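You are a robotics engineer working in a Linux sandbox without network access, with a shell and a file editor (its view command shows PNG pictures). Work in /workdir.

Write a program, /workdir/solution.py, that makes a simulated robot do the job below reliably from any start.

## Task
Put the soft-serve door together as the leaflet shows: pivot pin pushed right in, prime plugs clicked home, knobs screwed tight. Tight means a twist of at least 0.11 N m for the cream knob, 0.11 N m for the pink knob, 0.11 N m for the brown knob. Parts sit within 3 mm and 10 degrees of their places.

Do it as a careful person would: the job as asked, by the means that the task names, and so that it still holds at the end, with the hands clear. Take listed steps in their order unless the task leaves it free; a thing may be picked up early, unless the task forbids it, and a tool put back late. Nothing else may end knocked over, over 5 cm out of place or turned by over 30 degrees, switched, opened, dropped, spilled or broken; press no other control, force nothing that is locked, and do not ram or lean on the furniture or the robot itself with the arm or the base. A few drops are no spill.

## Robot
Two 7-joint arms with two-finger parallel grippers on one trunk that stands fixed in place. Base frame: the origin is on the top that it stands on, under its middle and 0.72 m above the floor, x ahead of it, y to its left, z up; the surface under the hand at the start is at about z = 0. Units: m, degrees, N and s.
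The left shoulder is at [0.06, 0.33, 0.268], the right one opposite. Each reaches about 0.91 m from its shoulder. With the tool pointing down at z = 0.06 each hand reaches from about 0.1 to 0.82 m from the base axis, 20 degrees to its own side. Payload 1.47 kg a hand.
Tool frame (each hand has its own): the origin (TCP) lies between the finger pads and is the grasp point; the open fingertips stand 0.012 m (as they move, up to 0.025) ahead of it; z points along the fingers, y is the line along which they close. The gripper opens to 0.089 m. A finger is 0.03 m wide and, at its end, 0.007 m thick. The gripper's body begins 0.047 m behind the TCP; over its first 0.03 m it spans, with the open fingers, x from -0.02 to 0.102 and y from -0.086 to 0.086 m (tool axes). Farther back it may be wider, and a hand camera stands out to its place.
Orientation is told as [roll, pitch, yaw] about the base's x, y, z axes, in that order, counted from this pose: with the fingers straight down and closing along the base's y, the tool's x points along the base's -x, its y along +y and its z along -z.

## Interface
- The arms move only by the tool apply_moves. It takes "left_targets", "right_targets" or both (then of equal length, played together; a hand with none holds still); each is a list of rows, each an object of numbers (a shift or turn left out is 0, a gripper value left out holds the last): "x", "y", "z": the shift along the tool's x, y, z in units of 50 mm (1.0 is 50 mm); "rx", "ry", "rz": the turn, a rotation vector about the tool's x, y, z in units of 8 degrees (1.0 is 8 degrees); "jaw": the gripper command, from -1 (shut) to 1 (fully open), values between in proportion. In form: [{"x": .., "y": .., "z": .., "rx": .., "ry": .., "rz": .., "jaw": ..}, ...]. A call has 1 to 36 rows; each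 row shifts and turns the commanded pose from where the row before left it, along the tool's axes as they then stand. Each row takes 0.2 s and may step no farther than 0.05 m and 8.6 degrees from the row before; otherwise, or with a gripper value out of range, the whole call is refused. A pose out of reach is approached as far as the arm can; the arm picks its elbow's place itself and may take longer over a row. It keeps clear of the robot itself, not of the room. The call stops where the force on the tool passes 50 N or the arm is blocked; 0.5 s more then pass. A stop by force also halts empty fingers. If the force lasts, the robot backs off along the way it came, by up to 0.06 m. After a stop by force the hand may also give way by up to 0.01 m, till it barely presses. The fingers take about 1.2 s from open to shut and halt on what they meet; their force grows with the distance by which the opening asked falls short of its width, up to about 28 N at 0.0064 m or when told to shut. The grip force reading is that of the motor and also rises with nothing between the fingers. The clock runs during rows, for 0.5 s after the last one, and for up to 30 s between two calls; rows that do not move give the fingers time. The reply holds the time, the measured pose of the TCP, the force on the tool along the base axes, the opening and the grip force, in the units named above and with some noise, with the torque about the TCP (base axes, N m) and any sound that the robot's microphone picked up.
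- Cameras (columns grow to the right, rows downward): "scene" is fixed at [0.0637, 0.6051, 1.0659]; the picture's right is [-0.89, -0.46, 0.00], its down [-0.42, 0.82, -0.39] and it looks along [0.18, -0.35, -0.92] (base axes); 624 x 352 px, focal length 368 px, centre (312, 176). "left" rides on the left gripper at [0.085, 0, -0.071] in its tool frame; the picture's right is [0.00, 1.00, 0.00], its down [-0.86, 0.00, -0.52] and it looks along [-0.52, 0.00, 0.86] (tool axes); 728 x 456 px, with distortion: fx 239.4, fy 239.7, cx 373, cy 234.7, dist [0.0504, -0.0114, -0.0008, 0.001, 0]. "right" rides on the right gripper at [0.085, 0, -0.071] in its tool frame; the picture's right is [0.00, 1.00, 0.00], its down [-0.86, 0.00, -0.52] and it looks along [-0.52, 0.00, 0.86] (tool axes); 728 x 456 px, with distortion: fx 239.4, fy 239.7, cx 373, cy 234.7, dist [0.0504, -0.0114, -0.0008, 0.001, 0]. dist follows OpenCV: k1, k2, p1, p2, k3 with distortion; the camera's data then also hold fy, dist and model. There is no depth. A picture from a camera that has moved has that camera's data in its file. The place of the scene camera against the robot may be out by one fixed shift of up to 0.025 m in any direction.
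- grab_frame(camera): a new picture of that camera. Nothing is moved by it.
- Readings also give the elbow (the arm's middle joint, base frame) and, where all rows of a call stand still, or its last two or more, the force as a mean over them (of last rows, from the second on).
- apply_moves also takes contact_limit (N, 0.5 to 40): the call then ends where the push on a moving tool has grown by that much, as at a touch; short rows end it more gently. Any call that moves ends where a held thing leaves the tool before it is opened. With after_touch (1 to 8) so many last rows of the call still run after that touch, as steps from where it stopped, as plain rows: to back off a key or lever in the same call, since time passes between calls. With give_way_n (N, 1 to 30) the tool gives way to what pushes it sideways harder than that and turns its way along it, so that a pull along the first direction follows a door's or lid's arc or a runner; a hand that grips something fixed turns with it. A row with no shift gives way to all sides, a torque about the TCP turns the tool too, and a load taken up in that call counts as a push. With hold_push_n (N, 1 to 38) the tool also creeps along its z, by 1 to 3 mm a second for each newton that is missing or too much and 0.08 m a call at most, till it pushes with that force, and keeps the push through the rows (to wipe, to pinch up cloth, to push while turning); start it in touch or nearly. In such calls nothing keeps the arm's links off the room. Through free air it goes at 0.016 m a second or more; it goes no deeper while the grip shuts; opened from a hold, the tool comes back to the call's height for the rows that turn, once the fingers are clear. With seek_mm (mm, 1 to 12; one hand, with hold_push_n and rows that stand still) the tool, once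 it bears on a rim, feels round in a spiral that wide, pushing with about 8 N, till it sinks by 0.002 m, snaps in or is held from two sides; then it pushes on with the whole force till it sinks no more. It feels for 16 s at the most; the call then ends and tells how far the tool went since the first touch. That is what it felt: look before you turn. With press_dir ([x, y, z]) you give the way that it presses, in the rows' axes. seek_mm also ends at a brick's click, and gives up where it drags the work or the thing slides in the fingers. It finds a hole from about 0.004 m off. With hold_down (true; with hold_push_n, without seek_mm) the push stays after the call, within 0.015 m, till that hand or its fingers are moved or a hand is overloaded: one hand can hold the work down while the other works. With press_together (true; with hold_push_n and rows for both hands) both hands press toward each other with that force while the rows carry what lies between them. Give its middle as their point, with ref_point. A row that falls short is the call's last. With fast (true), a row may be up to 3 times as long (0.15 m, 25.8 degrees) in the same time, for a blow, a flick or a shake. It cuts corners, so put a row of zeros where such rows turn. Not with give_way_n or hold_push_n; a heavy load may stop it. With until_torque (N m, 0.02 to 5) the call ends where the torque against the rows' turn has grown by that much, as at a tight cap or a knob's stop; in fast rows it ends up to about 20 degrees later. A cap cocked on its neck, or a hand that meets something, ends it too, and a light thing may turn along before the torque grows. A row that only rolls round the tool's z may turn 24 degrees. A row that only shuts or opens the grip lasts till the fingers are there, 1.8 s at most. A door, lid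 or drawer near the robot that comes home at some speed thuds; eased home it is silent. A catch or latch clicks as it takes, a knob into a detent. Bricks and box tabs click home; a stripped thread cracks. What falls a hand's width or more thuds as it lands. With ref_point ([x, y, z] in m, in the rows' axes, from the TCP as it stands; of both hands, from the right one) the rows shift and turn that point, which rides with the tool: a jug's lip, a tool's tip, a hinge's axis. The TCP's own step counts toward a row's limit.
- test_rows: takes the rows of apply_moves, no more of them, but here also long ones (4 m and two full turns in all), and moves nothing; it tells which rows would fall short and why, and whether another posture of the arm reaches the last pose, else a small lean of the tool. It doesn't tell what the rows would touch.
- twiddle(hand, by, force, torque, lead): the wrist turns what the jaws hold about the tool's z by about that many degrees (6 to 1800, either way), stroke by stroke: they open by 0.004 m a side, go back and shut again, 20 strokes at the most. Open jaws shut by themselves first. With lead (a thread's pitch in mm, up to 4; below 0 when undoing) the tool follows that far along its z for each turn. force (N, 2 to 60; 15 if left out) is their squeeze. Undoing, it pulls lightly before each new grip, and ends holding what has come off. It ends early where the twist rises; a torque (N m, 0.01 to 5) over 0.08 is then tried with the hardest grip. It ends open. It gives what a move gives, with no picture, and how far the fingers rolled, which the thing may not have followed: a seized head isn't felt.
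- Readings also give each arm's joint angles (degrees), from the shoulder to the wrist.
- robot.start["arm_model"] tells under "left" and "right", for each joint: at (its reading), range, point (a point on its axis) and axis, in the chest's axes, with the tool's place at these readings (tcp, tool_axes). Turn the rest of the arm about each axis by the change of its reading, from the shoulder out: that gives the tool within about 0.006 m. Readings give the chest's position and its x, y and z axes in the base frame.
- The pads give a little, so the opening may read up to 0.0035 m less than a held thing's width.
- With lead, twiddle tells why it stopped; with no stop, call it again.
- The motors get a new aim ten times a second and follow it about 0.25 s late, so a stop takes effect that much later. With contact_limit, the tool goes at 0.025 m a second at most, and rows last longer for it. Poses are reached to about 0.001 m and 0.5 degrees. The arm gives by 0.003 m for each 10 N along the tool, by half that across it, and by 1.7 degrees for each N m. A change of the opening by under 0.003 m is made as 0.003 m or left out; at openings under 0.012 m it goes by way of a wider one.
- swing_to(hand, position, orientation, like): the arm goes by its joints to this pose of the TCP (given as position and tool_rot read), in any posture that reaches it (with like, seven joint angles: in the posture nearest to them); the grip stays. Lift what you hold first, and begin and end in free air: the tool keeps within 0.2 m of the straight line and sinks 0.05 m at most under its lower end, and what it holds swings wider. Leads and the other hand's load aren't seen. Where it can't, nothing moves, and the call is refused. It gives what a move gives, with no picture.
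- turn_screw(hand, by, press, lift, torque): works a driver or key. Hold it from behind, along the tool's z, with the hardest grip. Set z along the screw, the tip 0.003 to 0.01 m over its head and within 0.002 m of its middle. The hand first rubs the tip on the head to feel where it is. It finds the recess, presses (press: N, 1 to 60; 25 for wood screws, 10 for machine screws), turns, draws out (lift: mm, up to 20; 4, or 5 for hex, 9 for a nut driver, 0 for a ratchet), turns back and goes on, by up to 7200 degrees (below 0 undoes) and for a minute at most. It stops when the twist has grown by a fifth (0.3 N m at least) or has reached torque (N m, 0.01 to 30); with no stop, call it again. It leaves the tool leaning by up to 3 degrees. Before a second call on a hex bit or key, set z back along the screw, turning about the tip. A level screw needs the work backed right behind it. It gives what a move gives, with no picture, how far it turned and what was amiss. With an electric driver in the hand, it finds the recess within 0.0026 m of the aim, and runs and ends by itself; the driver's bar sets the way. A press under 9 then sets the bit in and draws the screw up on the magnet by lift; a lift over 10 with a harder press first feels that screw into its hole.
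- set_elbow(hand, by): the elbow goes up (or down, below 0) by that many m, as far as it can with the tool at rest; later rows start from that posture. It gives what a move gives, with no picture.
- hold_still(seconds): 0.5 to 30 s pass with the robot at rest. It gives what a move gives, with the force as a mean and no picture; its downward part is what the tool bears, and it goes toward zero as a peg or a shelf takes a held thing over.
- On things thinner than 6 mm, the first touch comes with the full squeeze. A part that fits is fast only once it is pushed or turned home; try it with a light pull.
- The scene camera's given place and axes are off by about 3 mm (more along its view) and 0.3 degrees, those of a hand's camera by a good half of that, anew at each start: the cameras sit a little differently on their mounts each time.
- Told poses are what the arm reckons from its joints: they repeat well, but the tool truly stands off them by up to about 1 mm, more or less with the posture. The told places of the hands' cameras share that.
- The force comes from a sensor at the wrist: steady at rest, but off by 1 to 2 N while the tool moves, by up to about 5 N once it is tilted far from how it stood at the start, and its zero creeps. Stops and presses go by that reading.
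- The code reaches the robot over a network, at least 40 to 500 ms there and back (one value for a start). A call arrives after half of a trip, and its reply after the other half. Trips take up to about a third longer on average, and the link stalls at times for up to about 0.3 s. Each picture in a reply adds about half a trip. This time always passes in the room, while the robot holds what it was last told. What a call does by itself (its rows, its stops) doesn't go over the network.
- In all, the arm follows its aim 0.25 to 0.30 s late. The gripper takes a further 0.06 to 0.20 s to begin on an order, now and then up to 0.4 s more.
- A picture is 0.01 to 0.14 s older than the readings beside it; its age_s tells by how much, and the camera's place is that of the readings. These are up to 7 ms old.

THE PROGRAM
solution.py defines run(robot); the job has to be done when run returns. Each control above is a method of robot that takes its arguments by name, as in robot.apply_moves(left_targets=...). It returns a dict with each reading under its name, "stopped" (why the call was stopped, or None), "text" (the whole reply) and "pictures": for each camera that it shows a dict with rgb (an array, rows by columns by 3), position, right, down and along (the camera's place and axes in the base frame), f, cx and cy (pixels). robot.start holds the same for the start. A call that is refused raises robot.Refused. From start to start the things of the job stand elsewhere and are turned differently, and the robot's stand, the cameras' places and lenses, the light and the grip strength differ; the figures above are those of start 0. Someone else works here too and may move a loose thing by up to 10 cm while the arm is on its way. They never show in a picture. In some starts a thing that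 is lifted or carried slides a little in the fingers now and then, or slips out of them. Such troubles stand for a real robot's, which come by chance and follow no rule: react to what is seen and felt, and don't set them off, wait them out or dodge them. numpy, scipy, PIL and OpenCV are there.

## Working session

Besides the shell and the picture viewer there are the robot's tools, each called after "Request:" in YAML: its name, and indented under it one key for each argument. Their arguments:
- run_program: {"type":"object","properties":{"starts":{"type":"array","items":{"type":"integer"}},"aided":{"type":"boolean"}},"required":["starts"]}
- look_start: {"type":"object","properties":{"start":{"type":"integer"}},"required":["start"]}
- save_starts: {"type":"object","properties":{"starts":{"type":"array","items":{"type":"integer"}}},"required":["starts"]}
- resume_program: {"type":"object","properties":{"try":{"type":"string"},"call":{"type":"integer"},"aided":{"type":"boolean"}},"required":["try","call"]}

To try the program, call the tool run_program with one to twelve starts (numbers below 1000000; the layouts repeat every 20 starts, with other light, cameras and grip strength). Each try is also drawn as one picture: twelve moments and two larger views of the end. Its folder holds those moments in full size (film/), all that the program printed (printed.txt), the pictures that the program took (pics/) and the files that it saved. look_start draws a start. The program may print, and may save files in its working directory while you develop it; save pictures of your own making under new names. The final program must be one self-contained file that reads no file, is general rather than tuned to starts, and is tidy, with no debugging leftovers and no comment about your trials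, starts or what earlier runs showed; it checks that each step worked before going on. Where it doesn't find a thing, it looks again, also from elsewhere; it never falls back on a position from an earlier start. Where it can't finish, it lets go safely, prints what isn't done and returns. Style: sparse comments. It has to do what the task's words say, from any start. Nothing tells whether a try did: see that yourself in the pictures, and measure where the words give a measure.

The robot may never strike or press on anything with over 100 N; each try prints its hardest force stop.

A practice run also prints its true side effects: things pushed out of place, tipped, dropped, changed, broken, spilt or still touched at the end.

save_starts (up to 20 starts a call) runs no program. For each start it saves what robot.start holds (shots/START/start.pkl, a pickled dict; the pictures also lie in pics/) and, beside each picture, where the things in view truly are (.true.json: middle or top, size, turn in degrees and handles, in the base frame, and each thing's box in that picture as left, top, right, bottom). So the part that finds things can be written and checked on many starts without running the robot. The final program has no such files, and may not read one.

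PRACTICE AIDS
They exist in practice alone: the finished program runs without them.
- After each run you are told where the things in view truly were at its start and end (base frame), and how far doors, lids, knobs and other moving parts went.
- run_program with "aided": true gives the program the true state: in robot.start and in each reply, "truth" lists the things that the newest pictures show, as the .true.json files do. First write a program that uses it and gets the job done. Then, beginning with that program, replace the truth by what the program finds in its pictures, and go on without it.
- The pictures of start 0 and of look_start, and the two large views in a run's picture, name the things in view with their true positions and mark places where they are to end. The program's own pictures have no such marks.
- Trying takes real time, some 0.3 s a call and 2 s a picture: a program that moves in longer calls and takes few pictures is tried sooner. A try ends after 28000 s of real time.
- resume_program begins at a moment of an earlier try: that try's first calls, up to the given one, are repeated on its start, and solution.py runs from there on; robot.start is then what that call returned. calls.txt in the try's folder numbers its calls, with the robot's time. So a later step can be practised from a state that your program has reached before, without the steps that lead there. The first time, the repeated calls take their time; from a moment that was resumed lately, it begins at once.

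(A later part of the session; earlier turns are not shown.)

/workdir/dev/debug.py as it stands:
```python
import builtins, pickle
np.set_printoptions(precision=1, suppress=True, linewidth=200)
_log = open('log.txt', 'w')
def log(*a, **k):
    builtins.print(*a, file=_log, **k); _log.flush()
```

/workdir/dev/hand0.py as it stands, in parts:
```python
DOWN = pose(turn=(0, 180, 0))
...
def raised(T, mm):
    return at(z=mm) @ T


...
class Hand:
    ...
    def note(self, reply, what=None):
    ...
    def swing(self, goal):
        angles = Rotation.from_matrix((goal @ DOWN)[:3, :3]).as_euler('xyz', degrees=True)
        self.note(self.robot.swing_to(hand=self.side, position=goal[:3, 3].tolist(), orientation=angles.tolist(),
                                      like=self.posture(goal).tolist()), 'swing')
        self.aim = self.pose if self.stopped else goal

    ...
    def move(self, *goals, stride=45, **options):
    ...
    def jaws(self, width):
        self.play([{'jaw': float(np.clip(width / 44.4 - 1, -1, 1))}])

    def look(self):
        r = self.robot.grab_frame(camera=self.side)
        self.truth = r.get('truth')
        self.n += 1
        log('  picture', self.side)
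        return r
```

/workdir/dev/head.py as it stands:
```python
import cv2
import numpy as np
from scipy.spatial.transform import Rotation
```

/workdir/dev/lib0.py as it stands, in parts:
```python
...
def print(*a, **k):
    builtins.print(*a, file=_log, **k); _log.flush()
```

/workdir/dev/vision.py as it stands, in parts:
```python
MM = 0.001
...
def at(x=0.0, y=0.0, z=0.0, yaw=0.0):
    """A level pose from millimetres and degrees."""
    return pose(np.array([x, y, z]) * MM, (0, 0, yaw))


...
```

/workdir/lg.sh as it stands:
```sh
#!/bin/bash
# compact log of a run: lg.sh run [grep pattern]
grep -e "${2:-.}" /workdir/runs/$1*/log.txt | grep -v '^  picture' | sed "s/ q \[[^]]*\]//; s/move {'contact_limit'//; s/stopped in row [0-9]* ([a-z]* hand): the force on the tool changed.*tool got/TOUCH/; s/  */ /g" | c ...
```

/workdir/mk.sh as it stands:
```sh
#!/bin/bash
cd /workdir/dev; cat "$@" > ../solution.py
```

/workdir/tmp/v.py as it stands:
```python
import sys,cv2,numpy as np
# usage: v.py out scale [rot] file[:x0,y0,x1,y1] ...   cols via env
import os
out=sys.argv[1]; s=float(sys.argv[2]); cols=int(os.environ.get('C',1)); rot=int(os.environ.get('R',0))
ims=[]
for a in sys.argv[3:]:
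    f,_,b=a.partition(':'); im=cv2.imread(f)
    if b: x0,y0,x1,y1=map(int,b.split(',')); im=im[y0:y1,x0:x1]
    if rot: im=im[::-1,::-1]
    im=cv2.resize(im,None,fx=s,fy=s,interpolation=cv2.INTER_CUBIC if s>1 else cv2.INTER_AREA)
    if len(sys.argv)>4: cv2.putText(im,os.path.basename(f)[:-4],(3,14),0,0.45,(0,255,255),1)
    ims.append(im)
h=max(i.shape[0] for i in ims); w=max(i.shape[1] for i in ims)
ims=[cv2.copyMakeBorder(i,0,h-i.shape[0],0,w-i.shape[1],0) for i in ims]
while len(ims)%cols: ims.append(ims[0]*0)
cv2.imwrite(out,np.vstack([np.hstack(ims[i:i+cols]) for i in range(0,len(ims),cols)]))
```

```bash
cd /workdir && ls runs/012_start0/pics | grep png | tr '\n' ' '; ./lg.sh 012 . | sed -n '/PLUG 102/,$p' ; P=runs/012_start0/pics;  C=4 python3 tmp/v.py tmp/a.png 1.5 $(for f in $(ls $P/*left.png | tail -n 34 | head -n 20); do echo $f:244,200,504,430; done ); C=4 python3 tmp/v.py tmp/b.png 1.5 $(for f in $(ls $P/*left.png | tail -n 14); do echo $f:244,180,504,410; done )
```

```text
237_left.png 240_left.png 243_left.png 249_left.png 252_left.png 254_left.png 258_left.png 260_left.png 266_left.png 269_left.png 273_left.png 276_left.png 279_left.png 284_left.png 287_left.png 289_left.png 294_left.png 296_left.png 299_left.png 304_left.png 307_left.png 310_left.png 314_left.png 316_left.png 319_left.png 324_left.png 328_left.png 330_left.png 334_left.png 338_left.png 341_left.png 347_left.png 350_left.png 352_left.png 356_left.png 360_left.png 364_left.png PLUG 102
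407 move [277.7 195.6 289.4 -0. -0.1 89.8] w 20.0 0.1 F [ 0.1 -0.4 0.2] [0.07, 0.02, 0.0] 
410 swing [ 79.6 538.6 290.4 0.2 0.2 -159. ] w 20.0 0.2 F [ 0.3 -0.5 0.3] [0.08, 0.04, 0.01] 
412 move [ 80. 538.5 290.1 0.2 0.1 -159.1] w 30.0 0.0 F [ 0.2 -0.5 -0.1] [0.08, 0.02, 0.01] 
414 move [ 79.9 538.8 99.5 0.1 0. -159. ] w 30.0 0.1 F [ 0.1 -0.4 -0.1] [0.06, 0.01, 0.0] 
416 : 4} [ 80. 537.7 68.7 0.1 0. -159. ] w 30.0 0.1 F [ 0.2 -0.5 0.2] [0.08, 0.02, 0.0] 
418 move [ 80. 537.7 68.8 0. -0. -159. ] w 18.0 28.2 F [ 0.2 -0.7 0.1] [0.11, 0.02, 0.01] 
420 move [ 80.2 538.5 99.6 0. -0. -159. ] w 18.0 27.6 F [ 0.3 -0.5 -0.2] [0.08, 0.04, 0.01] 
423 move [ 80. 537.8 289.5 0.1 -0.1 -159. ] w 18.0 27.7 F [-0.1 -0.3 -0.1] [0.04, -0.02, 0.0] 
425 swing [ 237. 351.9 289.9 0. 0.2 -179.7] w 18.0 27.6 F [0.2 0.1 0.1] [-0.01, 0.02, 0.0] 
427 move [ 237.5 352.1 184.8 0. 0.3 -179.7] w 18.0 28.2 F [ 0.3 -0.4 -0.1] [0.05, 0.03, 0.01] 
429 : 5} [ 237.2 352.3 172.1 0.1 0.2 -179.7] w 18.0 27.8 F [ 0. -0.6 -0.3] [0.09, -0.01, 0.0] TOUCH
431 : 12} [ 237.2 352.3 159.5 0. 0.3 -179.7] w 18.0 28.1 F [ 0.7 -0.5 0.7] [0.08, -0.04, 0.0] TOUCH
433 : 25} [ 239.3 352.3 154.1 0. 0.5 -179.7] w 18.0 27.5 F [2.2 1.2 1.3] [0.15, -0.11, 0.0] TOUCH
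435 move [ 237.1 352.3 153.5 0.3 0. -179.7] w 28.4 0.0 F [-0.4 -0.6 0. ] [0.1, -0.07, 0.0] 
436 move [ 237.1 351.6 212.1 0.2 0.1 -179.7] w 28.4 0.1 F [ 0.2 -0.4 -0.2] [0.06, 0.02, 0.0] 
TRUTH []
PLUG -102
438 move [236.9 352.2 289.4 0.1 0.1 180. ] w 28.4 0.0 F [ 0. 0. -0.2] [0.01, 0.01, -0.01] 
440 swing [ 99.9 486.4 290.4 0.2 -0. -159. ] w 28.4 0.0 F [ 0.1 -0.4 0. ] [0.07, 0.0, 0.0] 
441 move [ 100.3 486.3 290.4 0.2 -0.1 -159.1] w 28.4 0.2 F [ 0.3 -0.4 -0.2] [0.06, 0.03, 0.0] 
443 move [ 100.1 485.9 99.3 0.3 0.1 -159.1] w 28.4 0.0 F [-0.1 -0.2 -0.2] [0.03, -0.01, 0.0] 
446 : 4} [ 100.5 486.4 69.1 0.2 0.1 -159.1] w 28.4 0.0 F [-0.3 -0.4 0. ] [0.07, -0.05, 0.0] 
448 move [ 100.2 486.5 69.1 0.2 -0. -159.1] w 18.0 28.0 F [-0.3 -0.7 0.2] [0.1, -0.05, 0.0] 
450 move [ 100.5 485.9 99.3 0.1 -0. -159.2] w 18.0 28.3 F [ 0. -0.4 -0.3] [0.06, -0.01, 0.01] 
452 move [ 100.1 486. 290.5 0.2 -0. -159.1] w 18.0 27.4 F [-0.2 -0.5 -0.7] [0.08, -0.03, 0.0] 
454 swing [ 237.2 147.6 290.2 0.1 -0.1 -179.8] w 18.0 27.8 F [ 0.6 -0.6 -0.6] [0.1, 0.07, 0.01] 
456 move [ 238.1 147.9 184.3 0.1 -0.1 -179.8] w 18.0 28.4 F [ 0.1 -0.2 -0.2] [0.04, 0.01, 0.01] 
458 : 5} [ 237.1 148.2 172.2 0.1 -0.1 -179.8] w 18.0 28.0 F [-0.1 -0.4 0. ] [0.07, -0.03, 0.0] TOUCH
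460 : 12} [ 237.7 147.9 159.5 0.1 -0. -179.8] w 18.0 27.7 F [ 0.6 -0.1 0.5] [0.08, -0.03, 0.01] TOUCH
462 : 25} [ 237.6 148. 152.4 0.1 -0.1 -179.8] w 18.0 27.9 F [-0.8 0.1 0.7] [0.13, -0.01, 0.0] heard: snap | TOUCH
464 move [ 237.7 148. 152.4 0.1 -0.1 -179.8] w 27.6 0.0 F [ 0.4 -0.6 -0.2] [0.1, 0.06, 0.0] 
465 move [ 237.2 148.5 211.5 0.1 -0. -179.8] w 27.6 0.0 F [ 0.2 -0.4 -0.5] [0.07, 0.02, 0.01] 
TRUTH []
```

View /workdir/tmp/a.png

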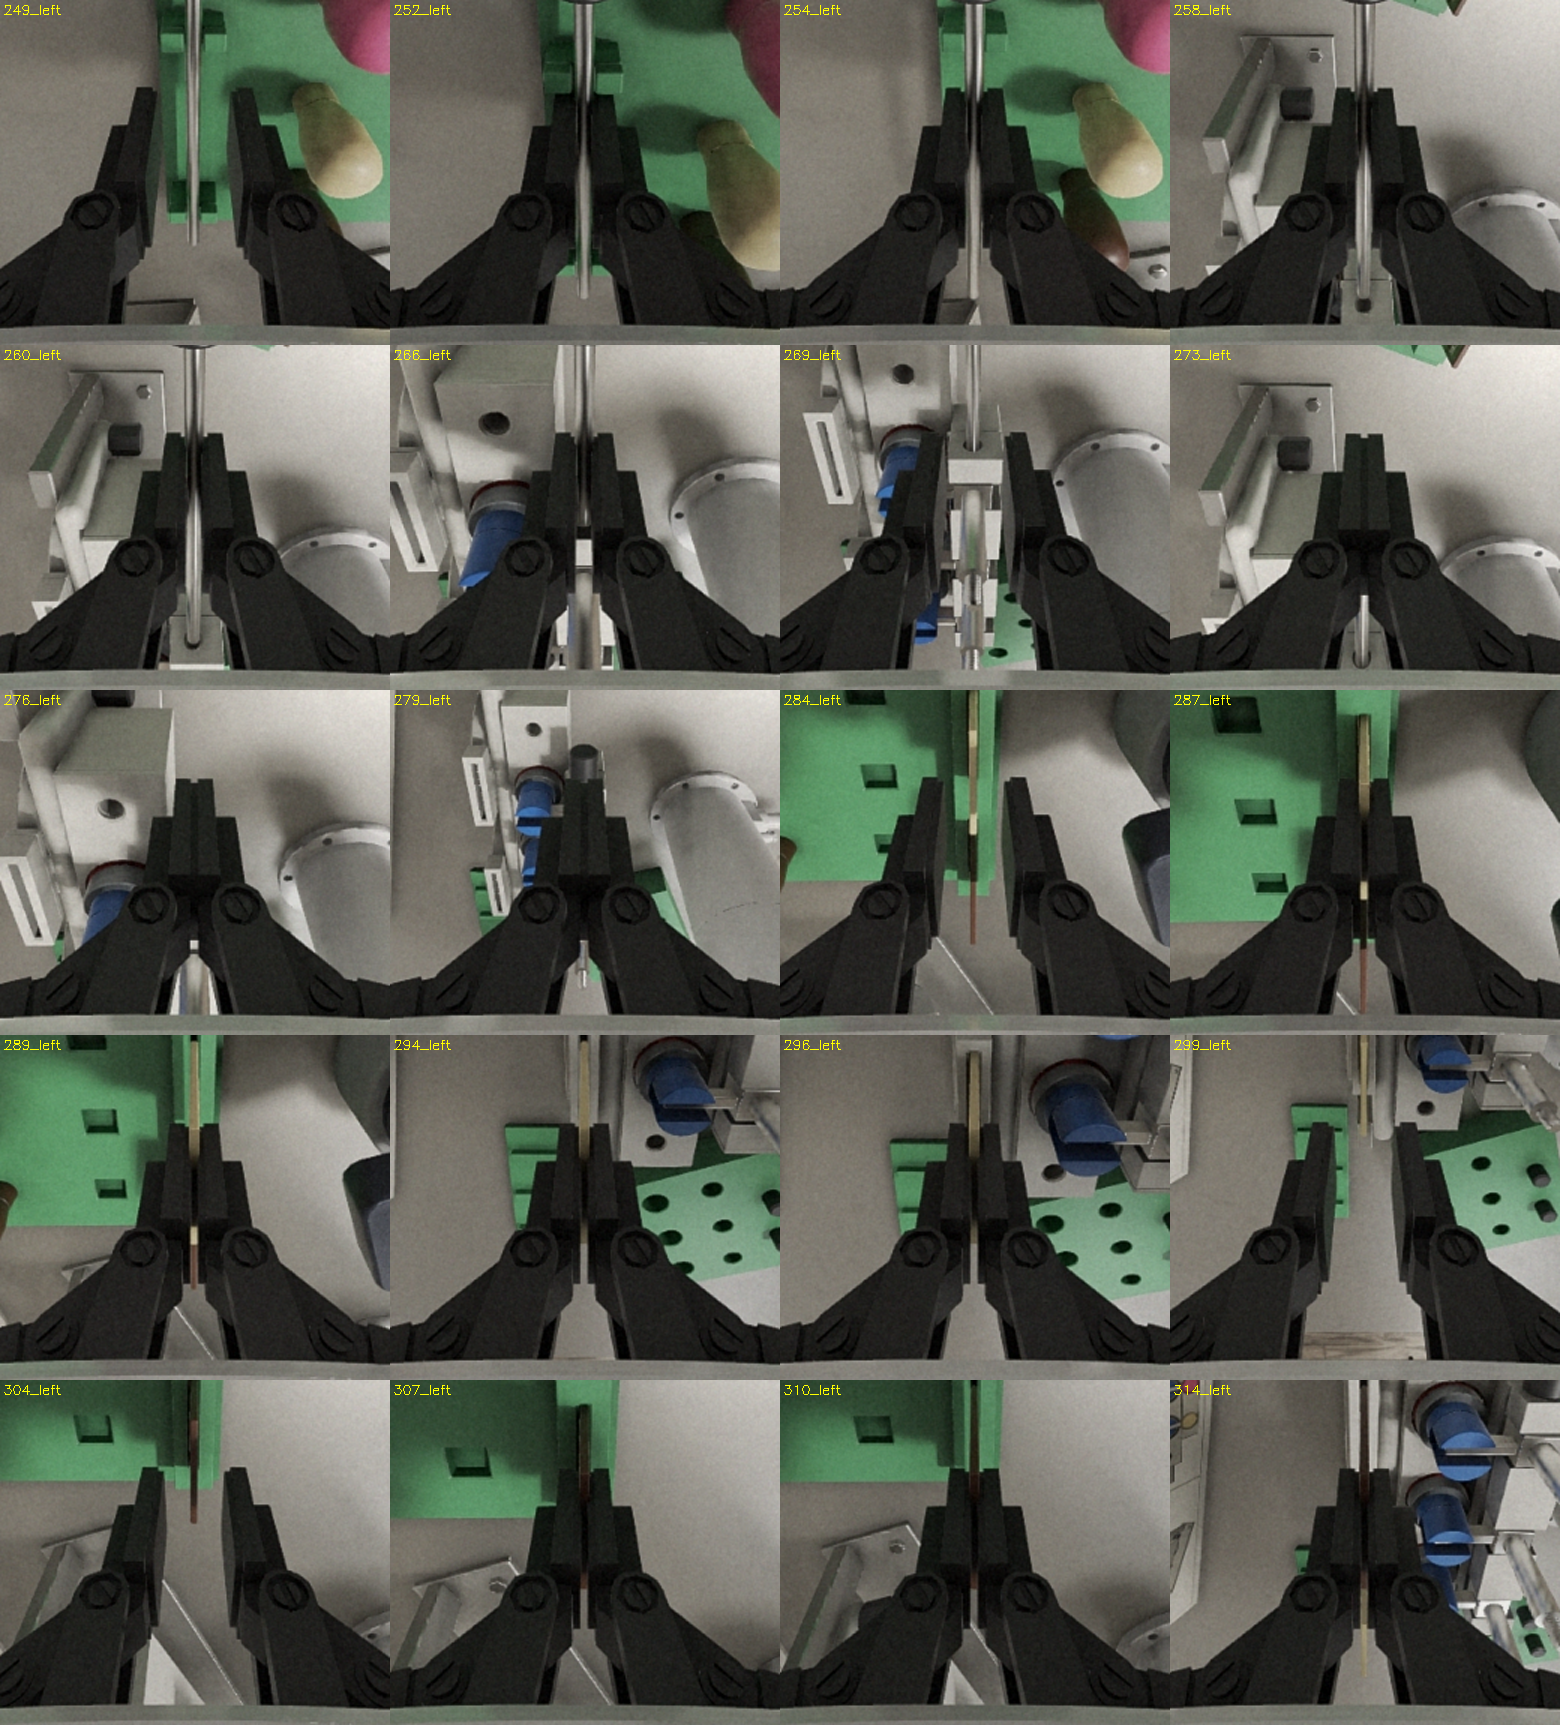

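View /workdir/tmp/b.png

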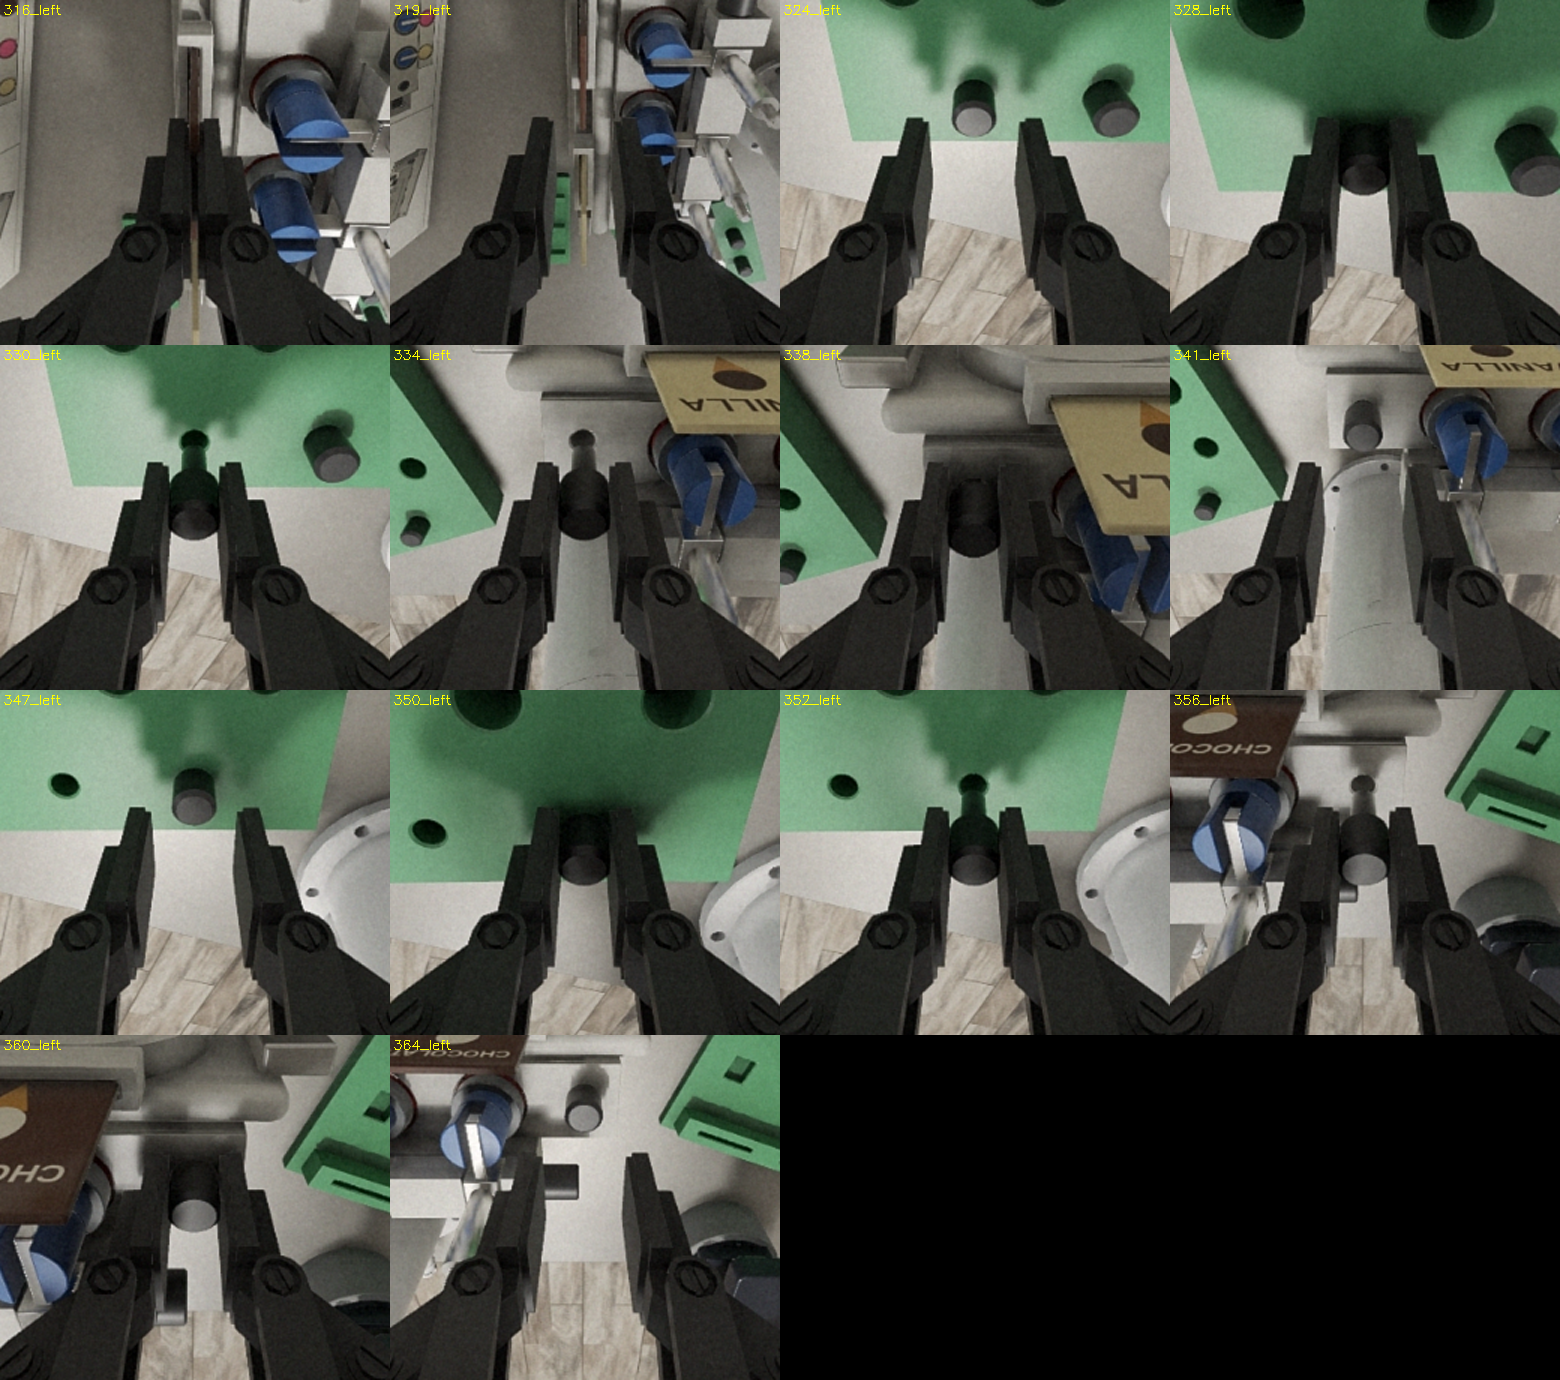

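```bash
cd /workdir
cat > dev/e11.py <<'EOF'
D = at(235.3, 250); V = at(136.9, 530.3, 0, 21); L = at(186.0, -29.2, 0, -21); S = at(326, 513.4, 0, -1)
def T(F, x, y, z, yaw=180): return F @ at(x, y, z, yaw) @ DOWN
def high(G, z=290): return raised(G, z - G[2, 3] / MM)
def travel(a, G, z=290):
    a.move(high(a.aim, max(z, a.aim[2, 3] / MM))); a.swing(high(G, z))
def tr(a, name):
    a.look(); log('TRUTH', [(t['centre'], t['yaw'], t['tilt']) for t in a.truth if name in t['name']])
def run(robot):
    a = Hand(robot, 'left'); b = Hand(robot, 'right')
    for y in (102, -102):
        P = T(D, 2, y, 142.4 + 24.3, 180); travel(a, P, 270); a.jaws(0); a.move(raised(P, 12)); a.move(raised(P, -5), contact_limit=4); a.move(raised(P, -15), contact_limit=35); a.move(raised(P, -15), contact_limit=4); a.move(raised(P, 40))
    for y0, y, name in ((0, 55, 'cream'), (-55, 0, 'pink'), (55, -55, 'brown')):
        log('KNOB', y)
        G = T(L, 70, y0, 64, 180); travel(a, G, 300); a.jaws(40); a.move(raised(G, 30)); a.look(); a.move(G, contact_limit=4)
        a.jaws(0); a.look(); a.move(raised(G, 30), stride=10); a.look()
        P = T(D, -32.3, y, 208.5 + 49, 180); travel(a, P, 300); a.move(raised(P, 10)); a.look(); a.move(raised(P, -12), contact_limit=3); tr(a, name)
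        for i in range(4):
            a.note(robot.twiddle(hand='left', by=1800 if i else 360, lead=1.0, torque=0.16), 'TWIDDLE'); a.aim = a.pose; tr(a, name)
            if a.stopped: break
        a.jaws(40); a.move(raised(a.aim, 40)); tr(a, name)
EOF
./mk.sh head.py debug.py vision.py hand0.py e11.py
```

```text
(no output)
```

Request:
resume_program:
  try: "012_start0"
  call: 319
  aided: true

```text
start 0: the program ran to its end; ended at 1046 s after 93 calls; force stops 0; side effects: none; picture: runs/013_start0/film.png
truly, at the start (base frame, m): spout seal middle [0.327, 0.568, 0.021], turned -91.0 degrees; spout liner middle [0.169, 0.601, 0.052], turned -69.0 degrees; draw valve middle [0.117, 0.581, 0.048], turned -69.0 degrees; draw lever middle [0.22, 0.016, 0.042], turned -111.0 degrees; spout seal middle [0.326, 0.513, 0.021], turned -91.0 degrees; spout liner middle [0.189, 0.55, 0.052], turned -69.0 degrees; draw valve middle [0.137, 0.53, 0.048], turned -69.0 degrees; draw lever middle [0.2, -0.035, 0.042], turned -111.0 degrees; spout seal middle [0.325, 0.458, 0.021], turned -91.0 degrees; spout liner middle [0.208, 0.499, 0.052], turned -69.0 degrees; draw valve middle [0.157, 0.479, 0.048], turned -69.0 degrees; pivot pin middle [0.302, -0.077, 0.032], turned -7.0 degrees; cream knob middle [0.251, -0.055, 0.039], turned -111.0 degrees; pink knob middle [0.232, -0.106, 0.039], turned -111.0 degrees; brown knob middle [0.271, -0.003, 0.039], turned -111.0 degrees; prime plug middle [0.081, 0.538, 0.039], turned -69.0 degrees
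truly, at the end (base frame, m): spout seal middle [0.235, 0.304, 0.124], turned -90.0 degrees; spout liner middle [0.235, 0.305, 0.091], turned -91.0 degrees; draw valve middle [0.236, 0.304, 0.122], turned -94.0 degrees; draw lever middle [0.219, 0.305, 0.173], turned -92.0 degrees; draw valve middle [0.236, 0.249, 0.122], turned -92.0 degrees; draw lever middle [0.219, 0.25, 0.173], turned -91.0 degrees; spout liner middle [0.236, 0.195, 0.091], turned -84.0 degrees; draw valve middle [0.235, 0.194, 0.122], turned -94.0 degrees; draw lever middle [0.219, 0.195, 0.173], turned -90.0 degrees; pivot pin middle [0.203, 0.237, 0.147], turned 2.0 degrees; vanilla card middle [0.278, 0.304, 0.152], turned -90.0 degrees; chocolate card middle [0.278, 0.194, 0.152], turned -90.0 degrees; cream knob middle [0.203, 0.305, 0.221], turned -92.0 degrees; pink knob middle [0.203, 0.25, 0.221], turned -91.0 degrees; brown knob middle [0.203, 0.195, 0.221], turned -90.0 degrees; prime plug middle [0.237, 0.352, 0.123], turned -90.0 degrees
```

```bash
cd /workdir && W=500 ./lg.sh 013 '^[A-Z]\|contact\|heard\|stopped\|TWID'; tail -n 3 runs/013*/calls.txt
```

```text
476 : 4} [237.6 351.2 175.2 0. 0. 179.9] w 0.0 22.6 F [ 0.1 -0.3 -0.1] [0.05, 0.01, 0.0] TOUCH
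478 : 35} [238.3 351.7 167.4 0. -0.1 179.9] w 0.0 21.9 F [-1.8 -1. 1.1] [0.09, -0.08, 0.0] heard: snap | TOUCH
479 : 4} [238. 351.8 167.4 0. 0. 179.9] w 0.0 22.8 F [-0.6 -0.5 0.5] [0.05, -0.01, 0.0] TOUCH
488 : 4} [237.7 148.1 167.6 0. 0. 179.9] w 0.0 22.8 F [ 0.1 -0.5 0.4] [0.11, 0.03, 0.0] TOUCH
490 : 35} [237.8 148.1 167.4 0. 0. 179.9] w 0.0 22.7 F [-0.6 -0.3 1.3] [0.08, 0.06, 0.0] TOUCH
491 : 4} [237.9 148.1 167.4 0. 0. 179.9] w 0.0 22.4 F [0.2 0. 0.5] [0.07, 0.07, 0.0] TOUCH
KNOB 55
501 : 4} [250.9 -54.1 63.6 0. -0. 159.2] w 40.0 0.0 F [ 0. -0.2 0.2] [0.04, 0.0, 0.0] 
513 : 3} [203.1 305. 251.9 -0.1 0.1 180. ] w 26.0 27.8 F [-0.3 -0.5 0.2] [0.11, -0.01, 0.0] TOUCH
TRUTH [([0.203, 0.305, 0.227], -90.0, 0)]
535 TWIDDLE [203.4 305.7 251.1 -0.2 -0.3 -0.2] w 38.4 0.1 F [-0.1 -1. -0.4] [0.16, -0.03, 0.0] fingers rolled: 360.0 | strokes: 3
TRUTH [([0.203, 0.305, 0.226], -90.0, 0)]
596 TWIDDLE [201.3 305. 248.7 -0.9 0.2 19.1] w 38.8 0.0 F [ 0.3 -0.7 0.1] [0.11, 0.04, 0.0] fingers rolled: 880.0 | strokes: 6
TRUTH [([0.203, 0.305, 0.224], 110.0, 0)]
659 TWIDDLE [203.2 306.8 245.8 -0.8 0.6 28.7] w 38.4 0.1 F [ 0.2 -0.7 0.3] [0.11, 0.03, 0.0] fingers rolled: 890.0 | strokes: 6
TRUTH [([0.203, 0.305, 0.221], -60.0, 0)]
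681 TWIDDLE [202.9 306.7 245.4 0.8 -0.3 177.9] w 38.4 0.1 F [ 0.3 -0.3 0.2] [0.04, 0.04, 0.0] fingers rolled: 21.0 | strokes: 2 | stopped: the twist at the wrist rose to the torque asked for
TRUTH [([0.203, 0.305, 0.221], -92.0, 0)]
TRUTH [([0.203, 0.305, 0.221], -92.0, 0)]
KNOB 0
695 : 4} [ 231.5 -105.1 63.4 0. -0.1 159. ] w 38.4 0.2 F [ 0.2 -0.3 -0.1] [0.05, 0.03, 0.01] 
707 : 3} [203.1 250. 251.7 0.1 -0. 179.9] w 26.0 28.0 F [ 0. -0.3 0.9] [0.07, 0.02, 0.01] TOUCH
TRUTH [([0.203, 0.25, 0.227], -90.0, 0)]
727 TWIDDLE [203.9 250.2 250.5 -0.3 -0.2 0. ] w 38.4 0.2 F [ 0. -0.3 0.1] [0.04, -0.01, 0.0] fingers rolled: 360.0 | strokes: 3
TRUTH [([0.203, 0.25, 0.226], -90.0, 0)]
792 TWIDDLE [ 203.2 250.9 248.5 -0.5 -0.6 -100.2] w 38.4 0.1 F [ 0.2 -0.1 0.3] [0.02, 0.01, 0.0] fingers rolled: 1000.0 | strokes: 7
TRUTH []
862 TWIDDLE [204.4 251.4 248. -0.5 0.5 46.7] w 38.8 0.0 F [ 0.3 -0.8 0. ] [0.13, 0.03, -0.01] fingers rolled: 805.0 | strokes: 7 | stopped: the twist at the wrist rose to the torque asked for
TRUTH [([0.203, 0.25, 0.221], -91.0, 0)]
TRUTH [([0.203, 0.25, 0.221], -91.0, 0)]
KNOB -55
876 : 4} [271.2 -3.1 64.3 0.1 -0. 158.8] w 38.8 0.1 F [ 0.1 -0.1 -0.1] [0.03, -0.01, 0.0] 
887 : 3} [ 203. 194.9 252.5 0. 0.2 -180. ] w 26.0 28.2 F [0.4 0.1 1. ] [0.05, 0.0, 0.0] TOUCH
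TRUTH []
907 TWIDDLE [204.3 195.2 251.3 -0.3 0.2 -0.3] w 38.4 0.0 F [ 0.1 -0.5 -0.2] [0.09, -0.01, 0.0] fingers rolled: 360.0 | strokes: 3
TRUTH [([0.203, 0.195, 0.226], -90.0, 0)]
973 TWIDDLE [ 203.3 195.9 247.9 -0.2 0. -110.2] w 38.4 0.1 F [ 0.3 -0.7 0. ] [0.11, 0.02, -0.01] fingers rolled: 1010.0 | strokes: 7
TRUTH []
1043 TWIDDLE [204.4 195.4 245.6 -0.1 -0.4 48.4] w 38.8 0.1 F [ 0.1 -0.4 0.1] [0.07, -0.01, -0.01] fingers rolled: 779.0 | strokes: 7 | stopped: the twist at the wrist rose to the torque asked for
TRUTH []
TRUTH [([0.203, 0.195, 0.221], -90.0, 0)]
410 1044.7 s apply_moves
411 1045.7 s apply_moves
412 1046.0 s grab_frame
```

View /workdir/runs/013_start0/film.png

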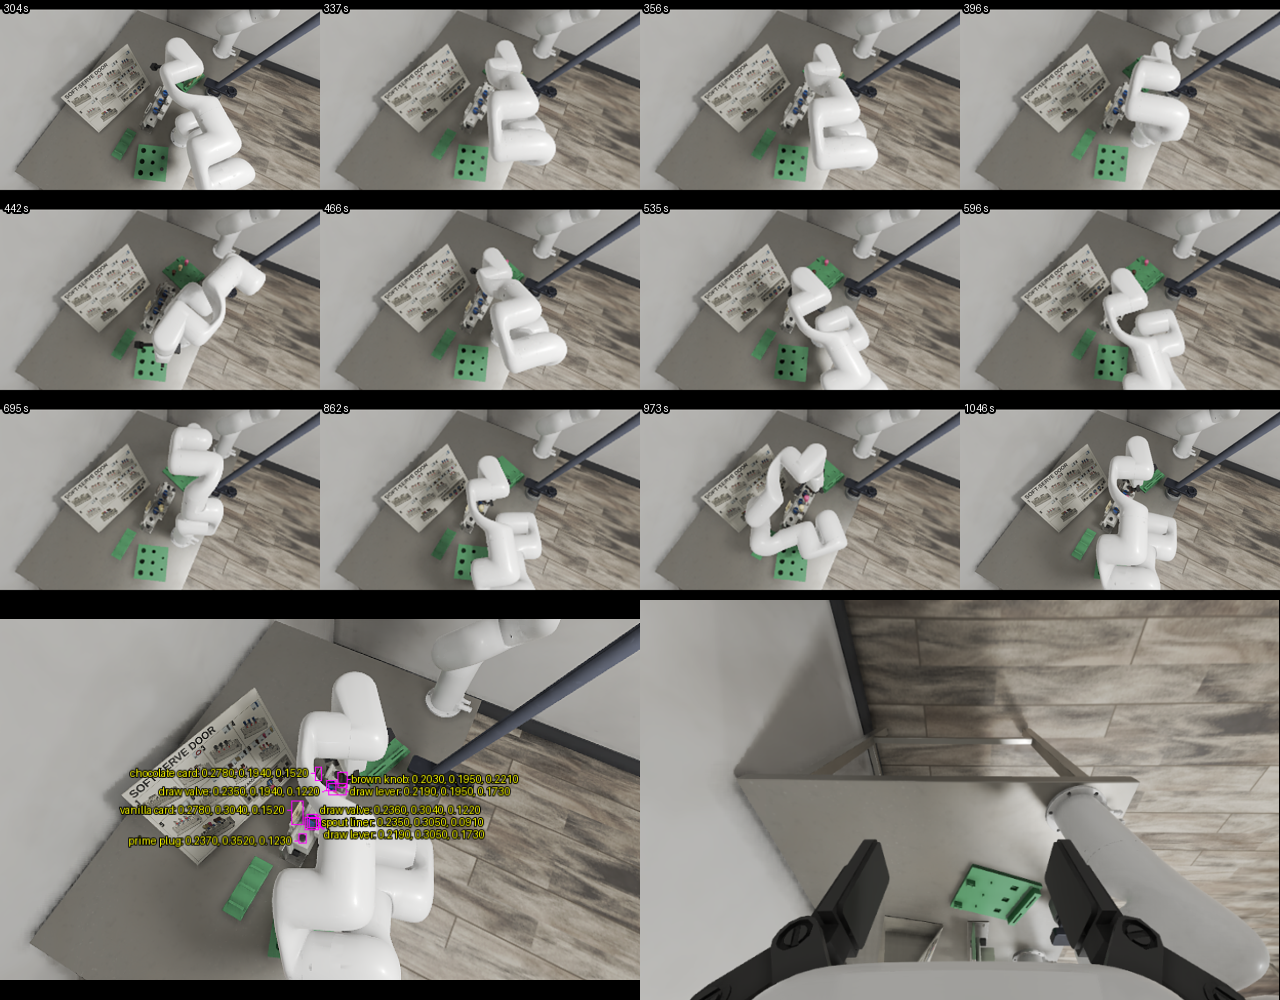

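```bash
cd /workdir
ls runs/013_start0/film
```

```text
00_304s.png
01_337s.png
02_356s.png
03_396s.png
04_442s.png
05_466s.png
06_535s.png
07_596s.png
08_695s.png
09_862s.png
10_973s.png
11_1046s.png
```

```bash
cd /workdir && df -h . | tail -1; python3 - <<'EOF'
import json,glob,pickle,numpy as np
for s in range(20):
    th=[]
    for f in glob.glob(f'shots/{s}/pics/*.true.json'): th+=json.load(open(f))['things']
    for f in glob.glob(f'runs/007_start{s}/pics/*.true.json'): th+=json.load(open(f))['things']
    names={}
    for t in th: names.setdefault(t['name'],set()).add((tuple(t['centre']),t['yaw']))
    def m(n):
        v=sorted(names.get(n,[])); 
        return (len(v),*np.round(np.mean([a[0][:2] for a in v],0)*1000).astype(int).tolist(),v[0][1]+90) if v else None
    lf=[t for t in th if 'leaflet' in t['name']]
    print(s,'seal',m('spout seal'),'valve',m('draw valve'),'lever',m('draw lever'),'leaf',[(lf[0]['centre'],lf[0]['yaw'],lf[0]['size'])] if lf else None, [n for n in names if n.split()[-1] not in 'seal liner valve lever pin card knob plug leaflet'.split()])
EOF
python3 - <<'EOF'
import pickle,cv2,numpy as np
ims=[]
for s in (0,1,2,5,9,11,12,14,19):
    d=pickle.load(open(f'/workdir/runs/007_start{s}/rec.pkl','rb')); r=d['rec']; k='over1' if s<3 else 'over-1'
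    ims.append(cv2.resize(r[k]['pic']['rgb'][::-1,::-1,::-1],None,fx=.7,fy=.7,interpolation=cv2.INTER_AREA)); print(s,r['over1']['side'],r['over-1']['side'],r[k]['position'])
cv2.imwrite('/workdir/tmp/a.png',np.vstack([np.hstack(ims[i:i+3]) for i in (0,3,6)]))
EOF
```

```text
/dev/vda        252G  1.8G   80G   3% /
0 seal (3, 326, 513, -1.0) valve (3, 137, 530, 21.0) lever (2, 210, -10, -21.0) leaf None []
1 seal (3, 309, 504, -19.0) valve (3, 67, 536, 14.0) lever (3, 213, -44, 13.0) leaf None []
2 seal (3, 233, 554, 1.0) valve (3, 71, 529, 7.0) lever (2, 202, -46, -25.0) leaf None []
3 seal (3, 321, 582, -24.0) valve (3, 125, 540, -18.0) lever (3, 181, -68, 15.0) leaf None []
4 seal (3, 329, 586, 1.0) valve (3, 113, 548, -22.0) lever (3, 179, -28, 10.0) leaf None []
5 seal (3, 366, -12, -19.0) valve (3, 162, 60, 2.0) lever (3, 184, -522, -8.0) leaf None []
6 seal (3, 296, 496, 23.0) valve (3, 119, 570, 10.0) lever (3, 157, 6, -8.0) leaf None []
7 seal (3, 362, 459, -16.0) valve (3, 146, 546, -37.0) lever (3, 222, -98, 31.0) leaf None []
8 seal (3, 379, 467, -5.0) valve (3, 71, 523, 1.0) lever (3, 233, -83, 2.0) leaf None []
9 seal (3, 373, 24, 5.0) valve (3, 157, 11, -14.0) lever (3, 183, -567, 2.0) leaf None []
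10 seal (3, 324, 512, -14.0) valve (3, 144, 526, -19.0) lever (3, 268, -79, -26.0) leaf None []
11 seal (3, 330, 47, -4.0) valve (3, 182, 81, -3.0) lever (3, 154, -566, 0.0) leaf None []
12 seal (3, 331, 55, 6.0) valve (3, 171, 88, -12.0) lever (3, 283, -495, -2.0) leaf None []
13 seal (3, 369, -27, 32.0) valve (3, 154, 53, 6.0) lever (3, 264, -558, 14.0) leaf None []
14 seal (3, 327, 125, 1.0) valve (3, 154, 126, 19.0) lever (3, 227, -476, 19.0) leaf None []
15 seal (3, 318, 492, -17.0) valve (3, 62, 526, 8.0) lever (3, 266, -50, 7.0) leaf None []
16 seal (3, 324, 42, 0.0) valve (3, 182, 70, -4.0) lever (3, 239, -569, 1.0) leaf None []
17 seal (3, 333, 479, -12.0) valve (3, 100, 526, -2.0) lever (3, 235, -51, -11.0) leaf None []
18 seal (3, 339, 529, -14.0) valve (3, 86, 534, 17.0) lever (3, 261, -30, -5.0) leaf None []
19 seal (3, 421, 36, -11.0) valve (3, 172, 6, -6.0) lever (3, 126, -579, 20.0) leaf None []
0 left right [0.3199, 0.2999, 0.3597]
1 left right [0.3199, 0.2997, 0.3602]
2 left right [0.32, 0.3002, 0.3601]
5 right left [0.3194, 0.3, 0.3597]
9 right left [0.3199, 0.2999, 0.3604]
11 right left [0.32, 0.3001, 0.36]
12 right left [0.3198, 0.3004, 0.3598]
14 right left [0.3202, 0.3006, 0.3603]
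19 right left [0.3201, 0.3, 0.36]
```

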